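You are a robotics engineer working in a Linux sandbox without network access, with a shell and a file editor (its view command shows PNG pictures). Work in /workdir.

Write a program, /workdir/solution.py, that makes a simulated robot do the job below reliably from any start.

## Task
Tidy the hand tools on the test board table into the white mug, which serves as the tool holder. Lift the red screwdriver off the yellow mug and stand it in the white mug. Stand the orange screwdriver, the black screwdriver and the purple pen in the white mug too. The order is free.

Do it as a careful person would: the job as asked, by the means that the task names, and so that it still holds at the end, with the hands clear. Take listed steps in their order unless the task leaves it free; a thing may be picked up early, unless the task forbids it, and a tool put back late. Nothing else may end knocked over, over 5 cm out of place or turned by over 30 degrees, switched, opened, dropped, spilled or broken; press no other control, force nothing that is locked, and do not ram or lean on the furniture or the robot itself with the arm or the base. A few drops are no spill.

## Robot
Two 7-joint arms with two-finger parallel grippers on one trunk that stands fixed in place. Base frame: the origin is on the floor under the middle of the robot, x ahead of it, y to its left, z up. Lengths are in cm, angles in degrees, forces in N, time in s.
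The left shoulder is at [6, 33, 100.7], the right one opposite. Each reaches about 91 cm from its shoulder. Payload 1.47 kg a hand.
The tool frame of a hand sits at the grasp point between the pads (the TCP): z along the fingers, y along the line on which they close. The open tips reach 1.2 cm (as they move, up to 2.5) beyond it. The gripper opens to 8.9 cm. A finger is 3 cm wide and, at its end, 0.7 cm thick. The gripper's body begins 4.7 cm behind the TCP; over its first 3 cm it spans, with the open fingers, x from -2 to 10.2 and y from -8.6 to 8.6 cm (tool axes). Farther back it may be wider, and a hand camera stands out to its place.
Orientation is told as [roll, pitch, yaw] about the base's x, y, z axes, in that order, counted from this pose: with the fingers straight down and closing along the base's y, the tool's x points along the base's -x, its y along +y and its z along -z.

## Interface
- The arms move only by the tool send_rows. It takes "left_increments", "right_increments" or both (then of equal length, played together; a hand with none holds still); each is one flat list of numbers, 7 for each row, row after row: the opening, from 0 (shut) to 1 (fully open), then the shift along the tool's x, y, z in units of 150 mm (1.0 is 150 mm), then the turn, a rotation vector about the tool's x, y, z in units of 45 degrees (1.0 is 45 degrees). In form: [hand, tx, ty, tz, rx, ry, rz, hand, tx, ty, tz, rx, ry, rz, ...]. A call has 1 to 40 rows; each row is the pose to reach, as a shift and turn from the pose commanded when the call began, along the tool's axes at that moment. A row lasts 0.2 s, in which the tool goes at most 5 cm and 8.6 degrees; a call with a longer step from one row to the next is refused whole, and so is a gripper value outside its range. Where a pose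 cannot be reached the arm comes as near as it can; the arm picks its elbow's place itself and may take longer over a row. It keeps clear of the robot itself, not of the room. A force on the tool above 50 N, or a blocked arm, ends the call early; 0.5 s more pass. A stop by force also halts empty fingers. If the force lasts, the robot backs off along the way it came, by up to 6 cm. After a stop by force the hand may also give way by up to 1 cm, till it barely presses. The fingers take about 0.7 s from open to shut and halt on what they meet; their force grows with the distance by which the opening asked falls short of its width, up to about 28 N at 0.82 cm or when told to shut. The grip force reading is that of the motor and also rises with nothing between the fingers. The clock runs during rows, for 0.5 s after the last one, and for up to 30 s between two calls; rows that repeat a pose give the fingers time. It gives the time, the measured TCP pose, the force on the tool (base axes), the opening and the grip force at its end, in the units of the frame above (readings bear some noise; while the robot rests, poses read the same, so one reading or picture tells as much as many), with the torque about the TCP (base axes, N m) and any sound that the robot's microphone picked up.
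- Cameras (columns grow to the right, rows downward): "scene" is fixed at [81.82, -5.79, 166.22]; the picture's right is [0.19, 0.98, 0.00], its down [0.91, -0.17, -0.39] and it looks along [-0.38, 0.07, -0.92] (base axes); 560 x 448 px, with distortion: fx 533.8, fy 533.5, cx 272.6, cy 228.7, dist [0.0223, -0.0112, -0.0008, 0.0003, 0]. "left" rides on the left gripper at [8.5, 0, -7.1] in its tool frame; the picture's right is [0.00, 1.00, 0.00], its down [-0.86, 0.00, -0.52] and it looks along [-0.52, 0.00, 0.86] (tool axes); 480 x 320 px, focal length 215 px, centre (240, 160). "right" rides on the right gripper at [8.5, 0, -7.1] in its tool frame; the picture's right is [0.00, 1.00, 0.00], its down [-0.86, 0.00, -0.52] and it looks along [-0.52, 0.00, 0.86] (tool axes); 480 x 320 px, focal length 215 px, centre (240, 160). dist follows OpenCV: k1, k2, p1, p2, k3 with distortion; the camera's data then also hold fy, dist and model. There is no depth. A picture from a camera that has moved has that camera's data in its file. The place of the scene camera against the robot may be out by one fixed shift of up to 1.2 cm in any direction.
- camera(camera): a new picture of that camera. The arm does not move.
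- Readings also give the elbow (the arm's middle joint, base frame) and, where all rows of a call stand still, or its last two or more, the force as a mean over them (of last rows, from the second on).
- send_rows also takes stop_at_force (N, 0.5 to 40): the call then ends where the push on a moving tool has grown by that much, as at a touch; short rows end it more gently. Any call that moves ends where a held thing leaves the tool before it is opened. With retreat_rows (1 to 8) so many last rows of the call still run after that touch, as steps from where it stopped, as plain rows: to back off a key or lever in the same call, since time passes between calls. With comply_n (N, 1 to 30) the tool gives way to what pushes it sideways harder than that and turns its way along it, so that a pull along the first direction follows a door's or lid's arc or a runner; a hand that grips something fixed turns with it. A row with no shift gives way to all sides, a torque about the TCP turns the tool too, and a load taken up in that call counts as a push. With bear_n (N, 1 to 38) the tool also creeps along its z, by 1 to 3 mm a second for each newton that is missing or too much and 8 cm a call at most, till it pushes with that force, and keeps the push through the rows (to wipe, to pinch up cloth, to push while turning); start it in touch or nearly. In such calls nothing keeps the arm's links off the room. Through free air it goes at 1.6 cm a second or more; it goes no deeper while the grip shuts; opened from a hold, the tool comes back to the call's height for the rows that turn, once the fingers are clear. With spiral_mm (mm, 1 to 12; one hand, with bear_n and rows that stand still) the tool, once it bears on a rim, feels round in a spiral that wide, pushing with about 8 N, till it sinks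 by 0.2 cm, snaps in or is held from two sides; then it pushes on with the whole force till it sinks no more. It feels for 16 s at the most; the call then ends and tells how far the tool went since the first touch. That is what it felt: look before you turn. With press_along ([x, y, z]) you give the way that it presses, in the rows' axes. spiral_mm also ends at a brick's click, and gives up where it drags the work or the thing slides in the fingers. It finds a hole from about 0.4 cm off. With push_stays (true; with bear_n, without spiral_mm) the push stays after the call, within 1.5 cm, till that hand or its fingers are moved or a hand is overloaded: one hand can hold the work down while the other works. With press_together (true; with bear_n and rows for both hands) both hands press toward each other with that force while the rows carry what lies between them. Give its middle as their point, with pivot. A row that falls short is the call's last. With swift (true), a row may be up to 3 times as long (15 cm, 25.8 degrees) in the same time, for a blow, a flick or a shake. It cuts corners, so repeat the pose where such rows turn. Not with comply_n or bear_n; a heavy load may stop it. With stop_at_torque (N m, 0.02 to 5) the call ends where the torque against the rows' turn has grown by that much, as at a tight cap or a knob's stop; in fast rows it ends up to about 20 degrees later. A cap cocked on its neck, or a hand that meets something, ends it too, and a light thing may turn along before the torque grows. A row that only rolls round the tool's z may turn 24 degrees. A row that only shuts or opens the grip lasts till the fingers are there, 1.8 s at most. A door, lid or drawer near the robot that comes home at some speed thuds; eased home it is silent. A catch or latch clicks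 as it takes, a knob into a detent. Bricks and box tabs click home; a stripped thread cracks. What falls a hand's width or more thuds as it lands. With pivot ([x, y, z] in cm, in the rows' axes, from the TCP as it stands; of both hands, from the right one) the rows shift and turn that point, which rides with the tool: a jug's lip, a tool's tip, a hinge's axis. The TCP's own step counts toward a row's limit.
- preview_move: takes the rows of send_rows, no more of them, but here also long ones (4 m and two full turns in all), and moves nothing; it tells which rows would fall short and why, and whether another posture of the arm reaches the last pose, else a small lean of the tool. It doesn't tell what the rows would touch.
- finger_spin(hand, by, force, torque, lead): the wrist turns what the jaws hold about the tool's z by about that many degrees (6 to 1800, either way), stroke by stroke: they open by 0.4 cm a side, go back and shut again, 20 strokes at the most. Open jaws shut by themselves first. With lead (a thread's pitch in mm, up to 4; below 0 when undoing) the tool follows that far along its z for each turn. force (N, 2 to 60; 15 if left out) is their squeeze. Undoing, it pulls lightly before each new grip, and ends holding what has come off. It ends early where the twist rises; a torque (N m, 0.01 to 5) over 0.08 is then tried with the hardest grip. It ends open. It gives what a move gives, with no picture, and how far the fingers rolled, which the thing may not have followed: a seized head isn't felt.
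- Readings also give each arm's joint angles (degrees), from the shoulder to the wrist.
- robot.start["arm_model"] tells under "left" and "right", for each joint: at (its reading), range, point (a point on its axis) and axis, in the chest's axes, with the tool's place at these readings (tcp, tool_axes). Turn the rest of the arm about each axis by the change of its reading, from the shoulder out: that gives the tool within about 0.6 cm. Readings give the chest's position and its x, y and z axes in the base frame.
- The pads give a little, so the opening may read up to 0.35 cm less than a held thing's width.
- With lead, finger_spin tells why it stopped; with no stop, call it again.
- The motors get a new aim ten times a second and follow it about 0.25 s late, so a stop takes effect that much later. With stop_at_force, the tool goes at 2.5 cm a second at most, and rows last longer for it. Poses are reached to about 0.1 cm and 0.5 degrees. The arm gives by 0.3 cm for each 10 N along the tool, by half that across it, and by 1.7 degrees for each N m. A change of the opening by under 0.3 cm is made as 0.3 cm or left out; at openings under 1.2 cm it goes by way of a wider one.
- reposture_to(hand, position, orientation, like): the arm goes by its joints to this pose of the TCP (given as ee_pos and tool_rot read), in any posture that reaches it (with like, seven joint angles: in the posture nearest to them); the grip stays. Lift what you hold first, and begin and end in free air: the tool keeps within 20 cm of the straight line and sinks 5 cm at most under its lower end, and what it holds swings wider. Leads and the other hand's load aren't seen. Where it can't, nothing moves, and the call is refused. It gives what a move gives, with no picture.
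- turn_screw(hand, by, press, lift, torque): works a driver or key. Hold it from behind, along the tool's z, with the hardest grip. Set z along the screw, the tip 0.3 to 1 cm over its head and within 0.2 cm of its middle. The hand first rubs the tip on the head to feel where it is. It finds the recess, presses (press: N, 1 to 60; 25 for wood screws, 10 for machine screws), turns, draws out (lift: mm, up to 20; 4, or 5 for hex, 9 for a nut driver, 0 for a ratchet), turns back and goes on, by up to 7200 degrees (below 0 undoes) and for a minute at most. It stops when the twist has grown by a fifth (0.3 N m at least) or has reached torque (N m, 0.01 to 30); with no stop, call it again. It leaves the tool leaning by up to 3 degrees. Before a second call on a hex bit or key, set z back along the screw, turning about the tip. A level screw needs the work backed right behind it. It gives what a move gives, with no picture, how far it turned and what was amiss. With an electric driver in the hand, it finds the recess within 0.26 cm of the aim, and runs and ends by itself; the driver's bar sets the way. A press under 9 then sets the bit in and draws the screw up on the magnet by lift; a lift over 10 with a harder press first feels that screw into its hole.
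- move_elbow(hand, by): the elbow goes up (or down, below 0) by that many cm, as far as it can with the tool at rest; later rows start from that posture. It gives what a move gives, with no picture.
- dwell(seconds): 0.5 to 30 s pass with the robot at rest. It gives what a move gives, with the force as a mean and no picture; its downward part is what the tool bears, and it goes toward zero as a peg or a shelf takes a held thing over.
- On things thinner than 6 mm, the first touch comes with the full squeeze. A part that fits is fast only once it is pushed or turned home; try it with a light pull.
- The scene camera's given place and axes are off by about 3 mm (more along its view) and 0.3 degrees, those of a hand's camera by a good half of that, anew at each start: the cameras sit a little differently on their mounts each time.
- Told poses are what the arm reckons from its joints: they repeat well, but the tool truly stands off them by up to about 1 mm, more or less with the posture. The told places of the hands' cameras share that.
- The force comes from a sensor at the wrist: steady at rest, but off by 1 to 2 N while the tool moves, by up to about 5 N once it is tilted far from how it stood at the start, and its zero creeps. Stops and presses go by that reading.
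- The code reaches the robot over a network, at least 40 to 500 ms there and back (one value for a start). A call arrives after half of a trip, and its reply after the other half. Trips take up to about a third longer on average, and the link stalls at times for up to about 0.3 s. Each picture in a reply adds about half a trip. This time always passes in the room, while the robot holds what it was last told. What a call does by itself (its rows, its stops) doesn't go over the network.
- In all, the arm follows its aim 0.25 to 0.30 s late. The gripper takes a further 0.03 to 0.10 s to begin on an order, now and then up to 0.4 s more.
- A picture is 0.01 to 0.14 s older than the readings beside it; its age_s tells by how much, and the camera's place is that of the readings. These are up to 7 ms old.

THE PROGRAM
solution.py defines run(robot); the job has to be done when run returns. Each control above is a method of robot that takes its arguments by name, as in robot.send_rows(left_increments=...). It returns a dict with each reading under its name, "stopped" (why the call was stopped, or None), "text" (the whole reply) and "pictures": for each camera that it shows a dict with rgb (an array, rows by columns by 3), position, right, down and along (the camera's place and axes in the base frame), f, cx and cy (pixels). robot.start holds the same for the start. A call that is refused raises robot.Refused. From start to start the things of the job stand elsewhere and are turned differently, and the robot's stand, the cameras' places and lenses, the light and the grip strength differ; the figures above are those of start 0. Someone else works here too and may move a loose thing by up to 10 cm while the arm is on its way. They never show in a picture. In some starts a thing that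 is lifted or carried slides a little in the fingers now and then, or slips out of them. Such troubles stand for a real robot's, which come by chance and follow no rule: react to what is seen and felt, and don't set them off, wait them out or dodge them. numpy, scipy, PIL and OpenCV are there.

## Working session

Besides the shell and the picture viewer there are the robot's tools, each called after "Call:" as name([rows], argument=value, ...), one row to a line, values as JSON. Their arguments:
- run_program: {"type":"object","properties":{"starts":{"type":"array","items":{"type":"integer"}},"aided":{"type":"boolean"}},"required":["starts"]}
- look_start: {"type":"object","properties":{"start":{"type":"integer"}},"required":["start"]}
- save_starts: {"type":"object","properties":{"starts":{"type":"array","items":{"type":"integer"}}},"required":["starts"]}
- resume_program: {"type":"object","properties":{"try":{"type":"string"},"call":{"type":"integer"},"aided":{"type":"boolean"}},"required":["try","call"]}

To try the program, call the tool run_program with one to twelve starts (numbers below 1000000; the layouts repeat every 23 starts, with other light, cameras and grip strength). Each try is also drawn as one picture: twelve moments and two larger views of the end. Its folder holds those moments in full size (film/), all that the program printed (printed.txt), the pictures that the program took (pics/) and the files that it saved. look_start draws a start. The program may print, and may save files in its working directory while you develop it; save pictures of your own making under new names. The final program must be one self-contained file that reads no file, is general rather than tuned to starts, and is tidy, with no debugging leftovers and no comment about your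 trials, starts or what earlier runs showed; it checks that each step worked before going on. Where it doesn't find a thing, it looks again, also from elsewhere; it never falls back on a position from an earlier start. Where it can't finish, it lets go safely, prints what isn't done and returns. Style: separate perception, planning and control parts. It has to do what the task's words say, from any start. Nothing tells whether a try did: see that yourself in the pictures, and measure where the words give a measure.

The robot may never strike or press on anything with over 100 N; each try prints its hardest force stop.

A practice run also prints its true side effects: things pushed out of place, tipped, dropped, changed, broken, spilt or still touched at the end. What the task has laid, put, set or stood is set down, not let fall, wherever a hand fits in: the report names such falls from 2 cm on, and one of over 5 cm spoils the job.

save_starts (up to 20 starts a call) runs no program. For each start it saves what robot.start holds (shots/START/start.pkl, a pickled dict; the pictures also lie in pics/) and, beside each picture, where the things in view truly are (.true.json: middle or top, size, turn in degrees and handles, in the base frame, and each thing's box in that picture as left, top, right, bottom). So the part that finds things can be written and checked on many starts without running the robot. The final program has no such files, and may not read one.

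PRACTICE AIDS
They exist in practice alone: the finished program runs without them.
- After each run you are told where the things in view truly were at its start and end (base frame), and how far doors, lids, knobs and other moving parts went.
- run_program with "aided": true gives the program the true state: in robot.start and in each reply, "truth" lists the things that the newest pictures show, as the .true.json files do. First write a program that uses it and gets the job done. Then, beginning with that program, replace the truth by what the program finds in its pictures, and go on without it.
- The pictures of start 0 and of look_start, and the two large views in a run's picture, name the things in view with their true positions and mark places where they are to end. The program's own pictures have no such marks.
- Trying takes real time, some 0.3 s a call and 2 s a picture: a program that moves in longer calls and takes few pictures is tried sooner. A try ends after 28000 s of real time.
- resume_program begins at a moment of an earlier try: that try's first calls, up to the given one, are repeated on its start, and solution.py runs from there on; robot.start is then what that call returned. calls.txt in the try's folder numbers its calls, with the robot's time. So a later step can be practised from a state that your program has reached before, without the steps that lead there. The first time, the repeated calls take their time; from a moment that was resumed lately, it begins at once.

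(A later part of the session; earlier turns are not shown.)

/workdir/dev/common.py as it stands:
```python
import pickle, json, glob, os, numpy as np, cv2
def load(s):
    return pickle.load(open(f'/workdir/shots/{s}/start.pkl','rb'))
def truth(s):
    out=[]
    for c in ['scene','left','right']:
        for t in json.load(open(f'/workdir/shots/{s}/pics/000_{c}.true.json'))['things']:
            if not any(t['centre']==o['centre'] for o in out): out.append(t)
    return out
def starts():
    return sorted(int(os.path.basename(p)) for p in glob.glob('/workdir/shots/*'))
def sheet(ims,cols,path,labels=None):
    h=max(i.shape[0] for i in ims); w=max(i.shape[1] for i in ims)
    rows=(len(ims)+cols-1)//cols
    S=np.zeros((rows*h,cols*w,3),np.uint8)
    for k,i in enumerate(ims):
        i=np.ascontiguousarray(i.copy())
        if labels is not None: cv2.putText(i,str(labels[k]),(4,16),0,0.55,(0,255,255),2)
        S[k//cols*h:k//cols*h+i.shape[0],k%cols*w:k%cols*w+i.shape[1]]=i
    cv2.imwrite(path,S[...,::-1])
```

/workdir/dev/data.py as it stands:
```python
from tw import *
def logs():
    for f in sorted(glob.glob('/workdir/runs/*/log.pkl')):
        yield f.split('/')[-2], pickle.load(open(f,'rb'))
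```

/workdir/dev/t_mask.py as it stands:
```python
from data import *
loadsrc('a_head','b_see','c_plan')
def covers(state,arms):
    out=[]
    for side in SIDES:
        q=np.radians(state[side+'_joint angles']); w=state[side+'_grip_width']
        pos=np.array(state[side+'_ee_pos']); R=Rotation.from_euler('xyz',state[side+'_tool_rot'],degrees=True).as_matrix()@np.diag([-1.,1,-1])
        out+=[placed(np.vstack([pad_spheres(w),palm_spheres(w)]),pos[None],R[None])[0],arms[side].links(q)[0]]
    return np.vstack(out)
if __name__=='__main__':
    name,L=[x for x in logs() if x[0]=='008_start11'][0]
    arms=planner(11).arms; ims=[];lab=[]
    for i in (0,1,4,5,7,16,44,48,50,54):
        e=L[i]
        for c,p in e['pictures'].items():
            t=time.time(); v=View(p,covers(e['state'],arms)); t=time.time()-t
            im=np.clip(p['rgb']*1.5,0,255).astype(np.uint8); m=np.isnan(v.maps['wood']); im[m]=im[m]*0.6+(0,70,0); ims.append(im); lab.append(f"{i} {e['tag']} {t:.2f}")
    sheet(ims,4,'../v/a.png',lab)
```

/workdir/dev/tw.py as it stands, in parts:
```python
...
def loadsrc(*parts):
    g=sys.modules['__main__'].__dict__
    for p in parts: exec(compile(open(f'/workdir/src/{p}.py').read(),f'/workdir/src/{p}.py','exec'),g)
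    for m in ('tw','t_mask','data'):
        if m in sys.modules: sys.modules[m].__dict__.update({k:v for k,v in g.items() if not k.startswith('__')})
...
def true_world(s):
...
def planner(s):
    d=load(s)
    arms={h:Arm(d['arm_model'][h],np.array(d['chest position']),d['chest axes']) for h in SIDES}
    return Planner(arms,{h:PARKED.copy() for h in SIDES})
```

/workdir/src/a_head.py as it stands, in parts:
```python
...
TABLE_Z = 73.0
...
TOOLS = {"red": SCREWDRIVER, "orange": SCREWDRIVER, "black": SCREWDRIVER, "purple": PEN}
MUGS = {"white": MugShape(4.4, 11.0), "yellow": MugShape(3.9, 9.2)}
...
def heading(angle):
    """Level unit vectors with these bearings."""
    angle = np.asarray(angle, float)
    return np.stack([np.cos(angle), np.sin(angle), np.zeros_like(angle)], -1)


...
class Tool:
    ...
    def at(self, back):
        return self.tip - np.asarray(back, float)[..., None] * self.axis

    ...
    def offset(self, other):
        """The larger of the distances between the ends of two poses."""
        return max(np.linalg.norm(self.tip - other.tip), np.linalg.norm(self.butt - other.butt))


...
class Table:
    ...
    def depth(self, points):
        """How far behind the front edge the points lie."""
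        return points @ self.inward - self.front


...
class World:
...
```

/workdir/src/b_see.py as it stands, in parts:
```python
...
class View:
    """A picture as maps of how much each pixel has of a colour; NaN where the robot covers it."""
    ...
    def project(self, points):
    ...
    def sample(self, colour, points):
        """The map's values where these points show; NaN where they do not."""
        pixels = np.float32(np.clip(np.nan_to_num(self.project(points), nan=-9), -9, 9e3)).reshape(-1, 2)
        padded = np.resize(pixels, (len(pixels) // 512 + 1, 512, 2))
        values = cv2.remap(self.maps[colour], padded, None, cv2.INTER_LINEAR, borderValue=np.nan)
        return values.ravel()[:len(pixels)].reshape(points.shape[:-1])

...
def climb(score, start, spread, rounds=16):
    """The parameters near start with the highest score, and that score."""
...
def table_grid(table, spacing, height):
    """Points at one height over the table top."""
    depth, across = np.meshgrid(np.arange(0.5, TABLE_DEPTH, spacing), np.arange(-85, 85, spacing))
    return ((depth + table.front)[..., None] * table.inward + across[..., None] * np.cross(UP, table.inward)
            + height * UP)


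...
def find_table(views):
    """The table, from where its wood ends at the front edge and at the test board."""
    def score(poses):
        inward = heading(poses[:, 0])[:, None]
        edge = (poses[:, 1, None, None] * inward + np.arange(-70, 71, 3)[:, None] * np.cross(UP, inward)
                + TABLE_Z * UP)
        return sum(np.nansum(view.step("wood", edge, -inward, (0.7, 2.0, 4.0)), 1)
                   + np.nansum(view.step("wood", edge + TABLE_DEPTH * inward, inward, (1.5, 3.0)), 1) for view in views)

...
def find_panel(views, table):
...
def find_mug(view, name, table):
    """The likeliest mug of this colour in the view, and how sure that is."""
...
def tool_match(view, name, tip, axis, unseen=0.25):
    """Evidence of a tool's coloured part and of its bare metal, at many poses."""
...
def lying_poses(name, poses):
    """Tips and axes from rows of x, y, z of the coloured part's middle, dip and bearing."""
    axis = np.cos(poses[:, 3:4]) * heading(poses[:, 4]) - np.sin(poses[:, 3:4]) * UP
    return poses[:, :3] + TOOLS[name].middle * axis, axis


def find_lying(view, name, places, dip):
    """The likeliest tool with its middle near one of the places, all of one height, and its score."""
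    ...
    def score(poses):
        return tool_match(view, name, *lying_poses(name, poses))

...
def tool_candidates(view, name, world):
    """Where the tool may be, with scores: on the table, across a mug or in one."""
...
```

View /workdir/start0/pics/000_scene.png

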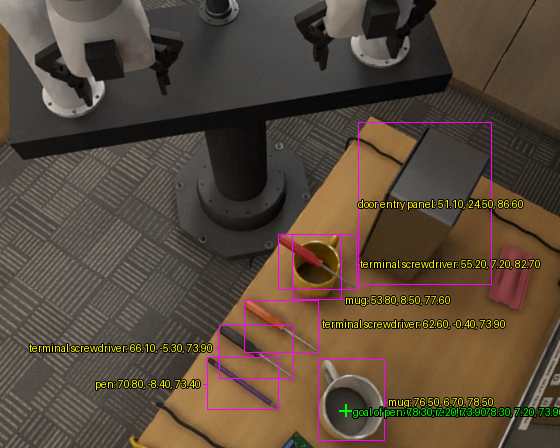

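```bash
cd /workdir/dev; cat > /tmp/ov.py <<'E'
import sys; sys.path.insert(0,'/workdir/dev')
from common import *
S=[s for s in starts() if s<23]
ims=[cv2.resize(load(s)['pictures']['scene']['rgb'],(400,320),interpolation=cv2.INTER_AREA) for s in S]
sheet(ims,5,'/workdir/v/a.png',S)
E
python /tmp/ov.py
cat > t_see.py <<'E'
from t_mask import *
loadsrc('a_head','b_see','c_plan')
import warnings; warnings.simplefilter('error',RuntimeWarning)
from multiprocessing import Pool
np.set_printoptions(precision=1,suppress=True,linewidth=190)
def wrap(a,p=360): return (np.degrees(a)+p/2)%p-p/2
def one(s):
    d=load(s); w=true_world(s); arms=planner(s).arms; t0=time.time()
    V={c:View(p,covers(d,arms)) for c,p in d['pictures'].items()}
    T=find_table(list(V.values())); t1=time.time()
    P,ps=find_panel(list(V.values()),T); t2=time.time()
    out=f"{s:2d} T {wrap(np.arctan2(T.inward[1],T.inward[0])-np.arctan2(w.table.inward[1],w.table.inward[0])):4.1f} {T.depth(w.mugs['yellow'].floor):4.1f} P {np.linalg.norm(P.xy-w.panel.xy):4.1f} {wrap(P.yaw-w.panel.yaw,180):3.0f} {ps:.2f}"
    W=World(T,P)
    for n in MUGS:
        m,sc=find_mug(V['scene'],n,T); W.mugs[n]=m
        out+=f" {n[0]} {np.linalg.norm(m.xy-w.mugs[n].xy):4.1f} {'None' if m.handle is None else '%4.0f'%wrap(m.handle-w.mugs[n].handle)} {sc:.2f}"
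    t3=time.time()
    for n in TOOLS:
        f=sorted(tool_candidates(V['scene'],n,W),key=lambda x:-x[1]); t,sc=f[0]
        out+=f" |{n[0]} {t.offset(w.tools[n]):4.1f} {sc:.2f}/{f[1][1]:.2f}"
    return out+f' {time.time()-t3:.1f}'
if __name__=='__main__':
    cv2.setNumThreads(1)
    with Pool(2) as P:
        for o in P.imap(one,[int(a) for a in sys.argv[1:]] or starts()): print(o)
E
OMP_NUM_THREADS=1 python t_see.py
```

```text
 0 T -0.3  9.6 P  0.8  -0 0.60 w  0.6    1 0.60 y  0.5    1 0.43 |r  0.6 0.77/0.38 |o  0.6 0.73/0.09 |b  0.5 0.59/0.16 |p  0.8 0.90/0.03 2.4
 2 T  0.2  8.2 P  0.4   0 0.59 w  0.2    3 0.58 y  0.1   -2 0.42 |r  0.2 0.84/0.44 |o  0.1 0.80/0.32 |b  0.2 0.77/0.10 |p  0.2 0.89/0.05 2.4
 3 T -1.0  9.4 P  0.2  -1 0.79 w  0.1   -1 0.63 y  0.2    1 0.39 |r  0.2 0.74/0.43 |o  0.2 0.74/0.20 |b  0.2 0.60/0.18 |p  0.3 0.87/0.04 2.5
 4 T -0.6  9.3 P  0.3  -1 0.72 w  0.2 None 0.59 y  0.2    1 0.37 |r  0.3 0.65/0.40 |o  0.6 0.54/0.20 |b 26.4 0.36/0.15 |p  0.2 0.85/0.07 2.5
 6 T  1.5  9.7 P  0.6  -1 0.69 w  0.3 None 0.56 y  0.2    1 0.41 |r  0.3 0.76/0.34 |o  0.3 0.71/0.16 |b  0.3 0.68/0.21 |p  0.4 0.93/0.05 2.7
 8 T -1.0 10.4 P  0.9   2 0.70 w  0.8    2 0.59 y  1.3    1 0.40 |r  1.2 0.77/0.39 |o  1.1 0.82/0.32 |b  0.9 0.69/0.13 |p  1.0 0.90/0.04 2.6
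 9 T -0.3  9.2 P  0.5  -0 0.49 w  0.8 None 0.60 y  0.7    1 0.41 |r  0.7 0.73/0.35 |o  0.7 0.79/0.19 |b  0.7 0.68/0.11 |p  0.8 0.97/0.04 2.5
10 T -0.5  9.9 P  0.7  -3 0.70 w  0.5 None 0.52 y  0.6    5 0.38 |r  0.9 0.72/0.30 |o  0.7 0.74/0.17 |b  0.7 0.70/0.14 |p  0.7 0.88/0.05 2.6
11 T  0.4  9.3 P  0.4  -2 0.72 w  1.3   -4 0.61 y  1.1   -2 0.41 |r  1.1 0.78/0.41 |o  1.3 0.72/0.19 |b  1.3 0.75/0.18 |p  1.4 0.90/0.04 2.6
12 T -0.1  8.9 P  0.4   1 0.63 w  0.1   -2 0.60 y  0.1   -2 0.38 |r  0.2 0.84/0.43 |o  0.3 0.83/0.30 |b  0.1 0.65/0.26 |p  0.1 0.71/0.08 2.5
13 T -0.8  9.2 P  0.6   2 0.60 w  0.6    1 0.59 y  0.5    1 0.42 |r  0.6 0.69/0.35 |o  0.6 0.72/0.32 |b  0.6 0.59/0.12 |p  0.8 0.92/0.06 2.7
14 T  0.4 10.2 P  0.7   3 0.76 w  1.2   -2 0.55 y  1.6    1 0.35 |r  1.7 0.71/0.40 |o  1.5 0.74/0.37 |b  1.4 0.70/0.16 |p  1.5 0.91/0.07 2.7
15 T -0.1 17.8 P  0.8 -12 0.47 w  0.8    0 0.43 y  1.0 None 0.29 |r  0.8 0.46/0.11 |o  0.9 0.73/0.28 |b  1.1 0.68/0.10 |p  0.9 0.85/0.06 2.3
16 T  0.3  9.3 P  0.2  -1 0.62 w  0.4    0 0.52 y  0.7    2 0.44 |r  0.5 0.82/0.40 |o  0.5 0.82/0.21 |b  0.6 0.63/0.15 |p  0.5 0.93/0.04 2.4
17 T -0.0  9.3 P  1.0   0 0.48 w  1.5   -1 0.51 y  1.6 None 0.35 |r  1.3 0.74/0.35 |o  1.2 0.62/0.17 |b  1.2 0.64/0.13 |p  1.2 0.85/0.05 2.3
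18 T -0.4  9.6 P  0.1  -3 0.74 w  0.4    1 0.57 y  0.1    1 0.43 |r  0.3 0.79/0.33 |o  0.6 0.77/0.13 |b  0.5 0.70/0.10 |p  0.6 0.93/0.05 2.4
19 T  1.5 13.6 P  0.4   4 0.68 w  0.5   -3 0.63 y  0.3    2 0.42 |r  0.5 0.78/0.37 |o  0.6 0.82/0.16 |b  0.6 0.70/0.14 |p  0.7 0.92/0.04 2.5
21 T  1.0  9.5 P  0.6   3 0.82 w  0.8   -2 0.57 y  0.7    6 0.44 |r  1.0 0.85/0.64 |o  0.9 0.83/0.38 |b  0.9 0.72/0.12 |p  1.0 0.88/0.06 2.4
22 T  0.1 11.6 P  0.9  -2 0.53 w  1.7   -1 0.50 y  1.4   -2 0.37 |r  1.3 0.85/0.40 |o  1.7 0.80/0.35 |b  1.6 0.66/0.10 |p  1.6 0.94/0.06 2.6
23 T  0.0  8.7 P  1.2  -2 0.52 w  1.5    1 0.57 y  1.6    1 0.43 |r  1.3 0.81/0.31 |o  1.3 0.79/0.12 |b  1.3 0.75/0.10 |p  1.1 0.92/0.05 3.1
25 T -0.4  8.7 P  0.5   0 0.77 w  0.8   -1 0.57 y  0.6 None 0.36 |r  0.7 0.81/0.56 |o  0.8 0.84/0.14 |b  0.6 0.73/0.10 |p  0.8 0.83/0.06 2.5
26 T -0.9 10.0 P  0.8   1 0.66 w  0.6   -5 0.61 y  0.4    1 0.41 |r  0.6 0.72/0.35 |o  0.8 0.63/0.21 |b  0.6 0.54/0.13 |p  0.7 0.89/0.06 2.7
27 T -0.1  9.3 P  0.4  -1 0.83 w  1.2   -1 0.55 y  1.1    1 0.41 |r  1.1 0.76/0.44 |o  1.1 0.68/0.31 |b 61.2 0.43/0.13 |p  0.9 0.83/0.07 2.6
29 T  0.2 10.0 P  0.8  -4 0.53 w  0.5    1 0.59 y  0.4 None 0.35 |r  0.6 0.72/0.35 |o  0.6 0.72/0.14 |b  0.5 0.67/0.10 |p  4.1 0.37/0.03 2.9
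31 T -1.7  9.6 P  0.4  -1 0.68 w  0.7 None 0.52 y  0.7    1 0.43 |r  0.7 0.69/0.33 |o  0.6 0.75/0.16 |b  0.8 0.65/0.13 |p  0.5 0.82/0.04 2.6
32 T -0.1  9.6 P  0.2  -4 0.50 w  0.5 None 0.54 y  0.5    1 0.41 |r  0.6 0.74/0.35 |o  0.5 0.80/0.17 |b  0.6 0.69/0.20 |p  0.6 0.95/0.05 2.4
33 T -0.4  9.0 P  0.2   4 0.74 w  0.5    1 0.63 y  0.7    1 0.46 |r  0.4 0.72/0.36 |o  0.6 0.72/0.43 |b  0.6 0.57/0.10 |p  0.5 0.79/0.04 3.0
34 T  0.2  9.1 P  0.5  -2 0.59 w  0.6 None 0.52 y  0.5 None 0.33 |r  0.5 0.68/0.35 |o  0.6 0.69/0.19 |b  0.7 0.53/0.10 |p  0.4 0.75/0.03 2.3
35 T  0.0  8.4 P  0.1  -2 0.84 w  0.4   -2 0.55 y  0.4    2 0.41 |r  0.4 0.77/0.57 |o  0.5 0.85/0.37 |b  0.3 0.67/0.12 |p  0.5 0.70/0.06 2.9
36 T -1.0  9.1 P  0.1  -0 0.74 w  0.9    1 0.53 y  0.7    1 0.36 |r  0.5 0.64/0.28 |o  0.6 0.65/0.10 |b  0.4 0.60/0.15 |p  0.6 0.85/0.05 2.6
37 T  0.1 10.1 P  0.6   4 0.73 w  0.7    2 0.58 y  0.7    1 0.39 |r  0.8 0.69/0.37 |o  0.8 0.63/0.19 |b  0.7 0.57/0.12 |p  0.7 0.89/0.07 2.6
38 T  0.9 17.5 P  0.9  -0 0.55 w  1.0    0 0.40 y  0.6 None 0.29 |r  0.8 0.66/0.30 |o  0.9 0.68/0.18 |b  0.7 0.62/0.14 |p  1.0 0.82/0.06 2.3
39 T  0.4  9.4 P  0.5   1 0.82 w  0.6    0 0.68 y  0.6    2 0.42 |r  0.8 0.78/0.42 |o  0.7 0.61/0.21 |b  0.9 0.60/0.25 |p  0.8 0.91/0.04 2.5
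```

View /workdir/v/a.png

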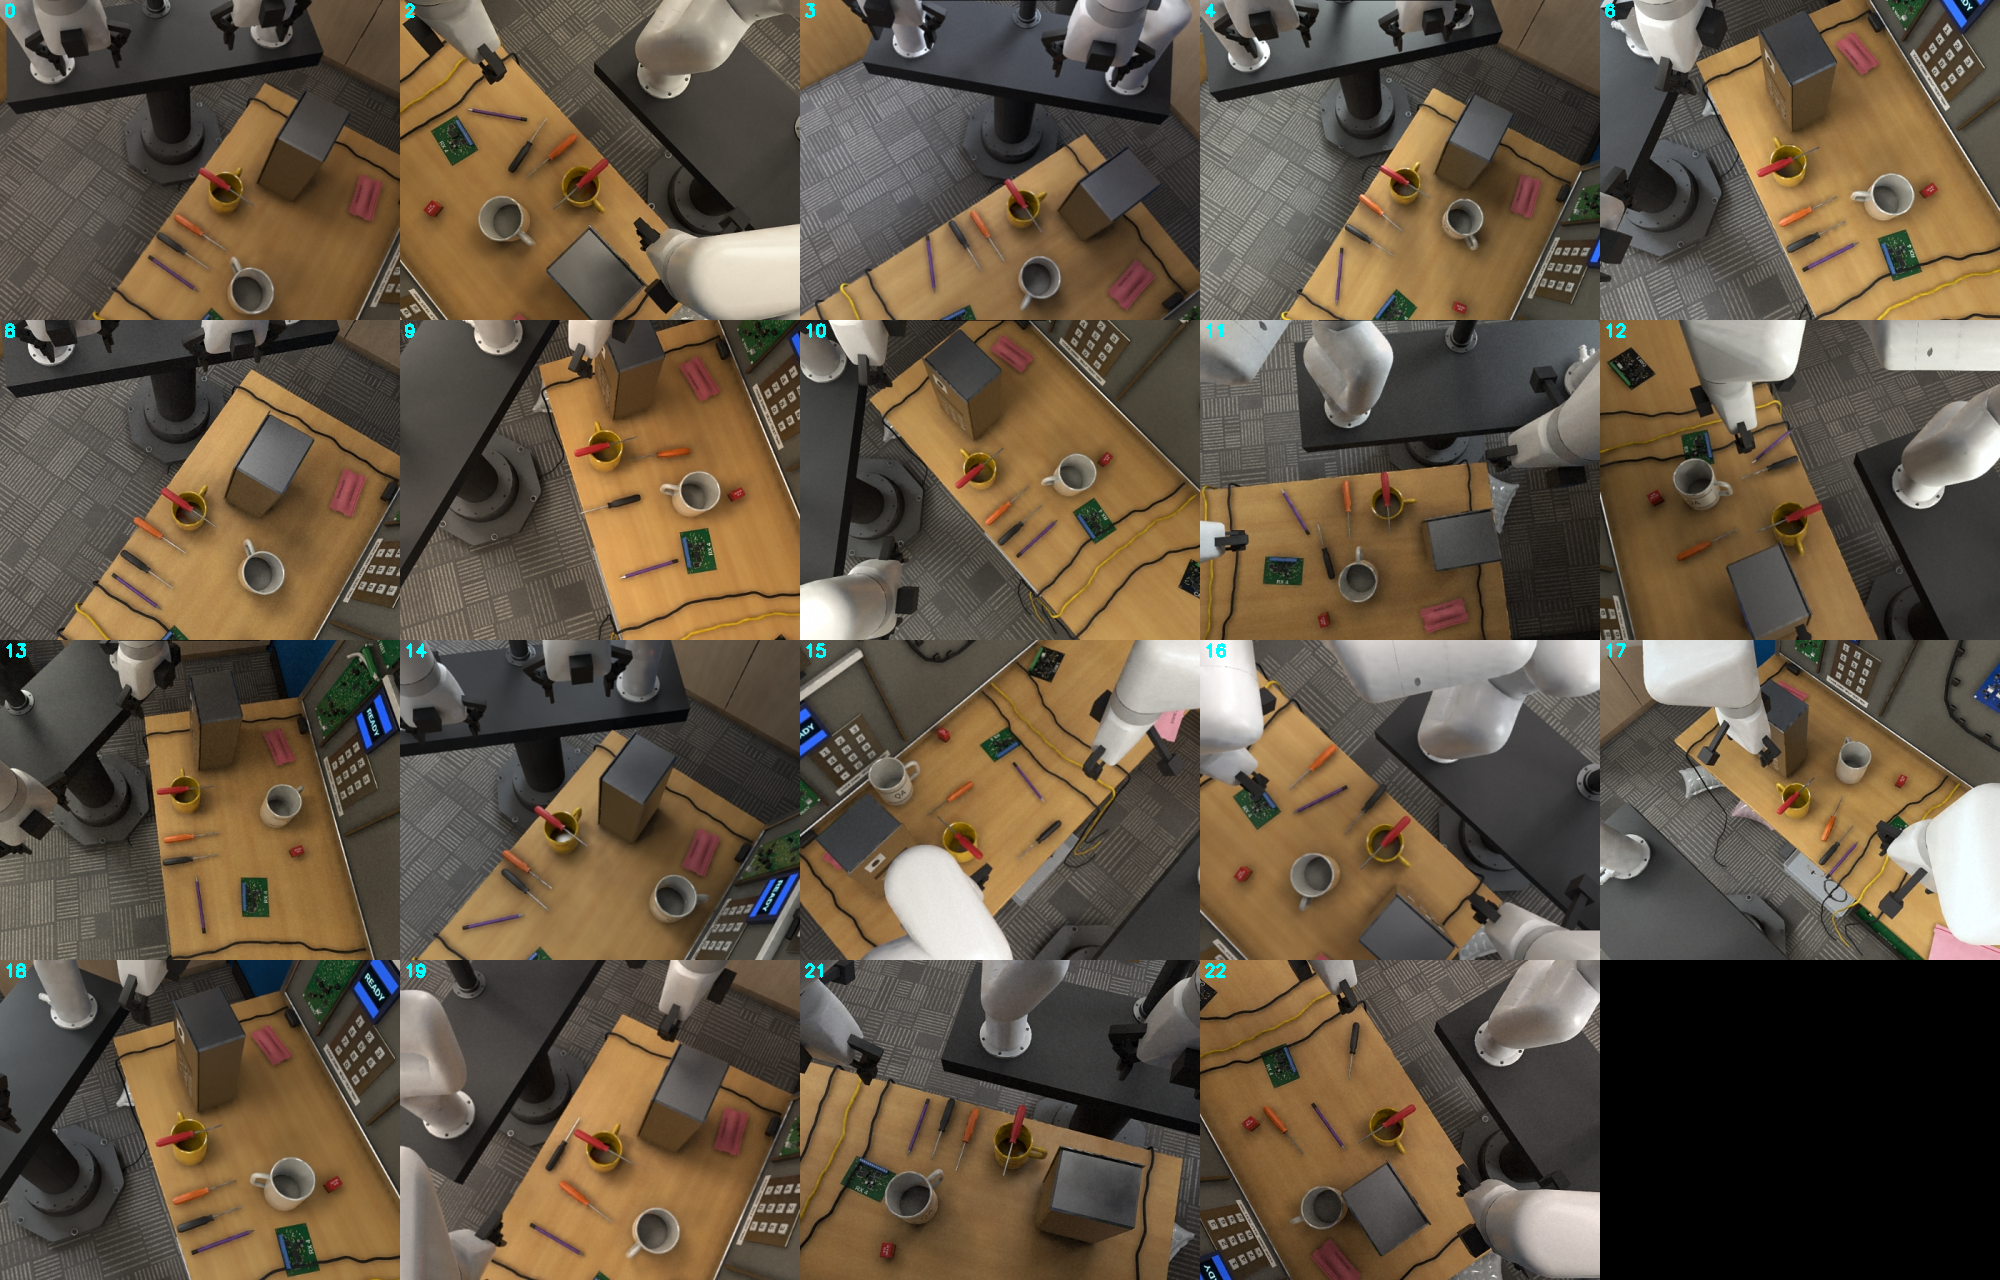

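```bash
cd /workdir/dev; cat > /tmp/d1.py <<'E'
import sys; sys.path.insert(0,'/workdir/dev')
from t_mask import *
loadsrc('a_head','b_see','c_plan')
np.set_printoptions(precision=2,suppress=True,linewidth=190)
ims=[]
for s,n in ((4,'black'),(27,'black'),(29,'purple'),(15,'red')):
    d=load(s); w=true_world(s); arms=planner(s).arms
    v=View(d['pictures']['scene'],covers(d,arms)); t=w.tools[n]; sh=t.shape
    st=np.r_[t.at(sh.middle)[:2],np.arctan2(t.axis[1],t.axis[0])]
    f=lambda F: tool_match(v,n,*lying_poses(n,np.c_[F[:,:2],np.tile((t.at(sh.middle)[2],0),(len(F),1)),F[:,2]]))
    b,sc=climb(f,st,(0.6,0.6,0.06)); print(s,n,b-st,sc)
    grid=table_grid(w.table,0.4,TABLE_Z+sh.radius).reshape(-1,3)
    places=grid[v.sample(n,grid)>0.45]
    ring = v.sample(n, places[:, None] + (sh.radius + 0.9) * heading(np.arange(12) * np.pi / 6))
    pur=v.sample(n,places)-np.nan_to_num(ring,nan=.3).mean(1)
    near=np.linalg.norm(places[:,:2]-b[:2],axis=1)<2.5
    print(len(places),(pur>0.2).sum(),near.sum(),np.sort(pur[near])[::-1][:6],np.sort(pur)[::-1][:300][-1])
    c=v.project(t.at(7.5)).astype(int)
    for im in (d['pictures']['scene']['rgb'],np.repeat(np.uint8(np.nan_to_num(v.maps[n])*255)[...,None],3,2)):
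        ims.append(cv2.resize(np.pad(im,((60,60),(60,60),(0,0)))[c[1]:c[1]+120,c[0]:c[0]+120],None,fx=3,fy=3,interpolation=cv2.INTER_NEAREST))
sheet(ims,4,'/workdir/v/a.png')
E
python /tmp/d1.py
```

```text
4 black [ 0.23 -0.16  0.  ] 0.5233012
8251 1416 51 [0.85 0.81 0.8  0.79 0.77 0.76] 0.5017166
27 black [-0.54  0.52  0.  ] 0.6175231
4982 1105 50 [0.82 0.81 0.8  0.79 0.77 0.75] 0.4962295
29 purple [-0.32 -0.56 -0.01] 0.8511163
71 71 24 [0.82 0.81 0.81 0.81 0.81 0.81] 0.34723592
15 red [-0.51 -0.5   0.02] 0.43559337
157 151 35 [0.84 0.84 0.83 0.81 0.78 0.78] 0.063106984
```

View /workdir/v/a.png

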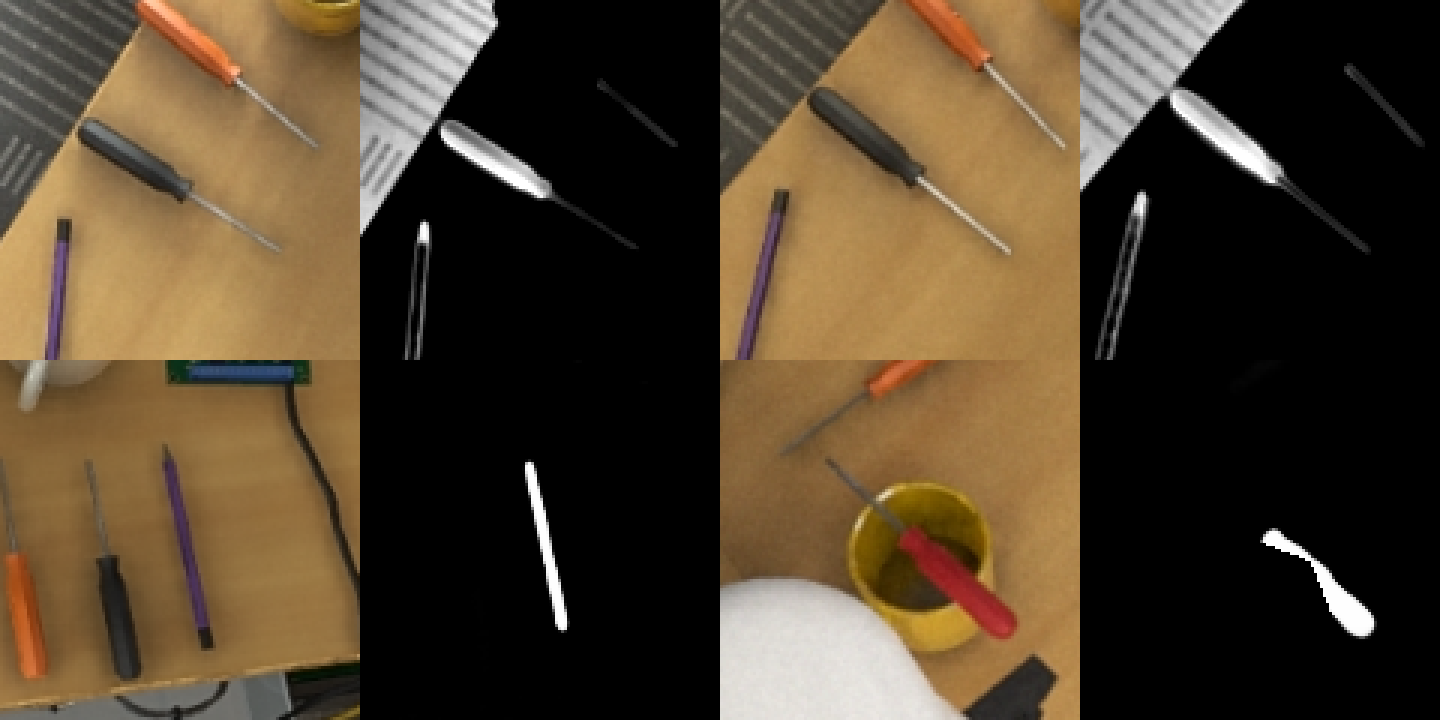

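```bash
cd /workdir/dev; cat > /tmp/d1.py <<'E'
import sys; sys.path.insert(0,'/workdir/dev')
from t_mask import *
loadsrc('a_head','b_see','c_plan')
np.set_printoptions(precision=2,suppress=True,linewidth=190)
oc=climb
def climb(score,start,spread,rounds=16):
    r=oc(score,start,spread,rounds); print('   climb',np.array(start),round(float(score(np.array(start)[None])[0]),2),'->',r[0],round(float(r[1]),2)); return r
for s,n in ((4,'black'),(27,'black'),(29,'purple')):
    d=load(s); w=true_world(s); arms=planner(s).arms
    V={c:View(p,covers(d,arms)) for c,p in d['pictures'].items()}
    v=V['scene']; t=w.tools[n]; sh=t.shape
    cl=climb; climb=oc; T=find_table(list(V.values())); climb=cl
    print(s,n,t.at(sh.middle),np.arctan2(t.axis[1],t.axis[0])%(2*np.pi))
    grid=table_grid(T,0.4,TABLE_Z+sh.radius).reshape(-1,3)
    print(find_lying(v,n,grid,0.0))
E
python /tmp/d1.py
```

```text
4 black [ 67.71 -11.69  73.9 ] 0.7853981633974483
   climb [90.25 -8.78  5.76] 0.35 -> [90.31 -8.81  5.77] 0.36
   climb [90.29 -5.38  0.52] 0.34 -> [90.41 -5.64  0.48] 0.36
   climb [89.96 -9.06  4.71] 0.34 -> [89.7  -9.08  4.68] 0.35
   climb [90.31 -8.81  5.77] 0.36 -> [90.31 -8.81  5.77] 0.36
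   climb [92.4  -9.98  5.77] 0.29 -> [92.55 -9.97  5.83] 0.3
   climb [0. 0. 0. 0. 0.] 0.36 -> [0. 0. 0. 0. 0.] 0.36
(Tool(name='black', tip=array([ 99.81, -14.11,  73.9 ]), axis=array([ 0.87, -0.49,  0.  ])), np.float32(0.35879546))
27 black [ 67.71 -11.69  73.9 ] 0.7853981633974483
   climb [68.99 48.12  2.27] 0.39 -> [68.86 48.21  2.41] 0.43
   climb [ 4.5  51.07  3.49] 0.33 -> [ 4.43 51.01  3.48] 0.33
   climb [ 67.18 -11.27   4.01] 0.32 -> [ 67.21 -11.1    3.9 ] 0.42
   climb [68.86 48.21  2.41] 0.43 -> [68.87 48.19  2.41] 0.43
   climb [69.76 47.41  2.41] 0.3 -> [68.94 48.17  2.4 ] 0.42
   climb [0. 0. 0. 0. 0.] 0.43 -> [0. 0. 0. 0. 0.] 0.43
(Tool(name='black', tip=array([60.76, 55.43, 73.9 ]), axis=array([-0.75,  0.67,  0.  ])), np.float32(0.42768353))
29 purple [67.2 -4.9 73.4] 0.7853981633974483
   climb [64.62 -7.82  0.87] 0.33 -> [64.49 -7.9   0.86] 0.36
   climb [63.78 -8.68  4.01] 0.29 -> [63.74 -8.63  3.94] 0.35
   climb [62.93 -9.53  0.87] 0.27 -> [63.54 -8.94  0.86] 0.33
   climb [64.49 -7.9   0.86] 0.36 -> [64.49 -7.9   0.86] 0.37
   climb [63.71 -8.81  0.86] 0.32 -> [63.55 -8.94  0.86] 0.33
   climb [0. 0. 0. 0. 0.] 0.37 -> [-0.    0.    0.01  0.   -0.  ] 0.37
(Tool(name='purple', tip=array([69.12, -2.52, 73.37]), axis=array([0.65, 0.76, 0.  ])), np.float32(0.36611742))
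```

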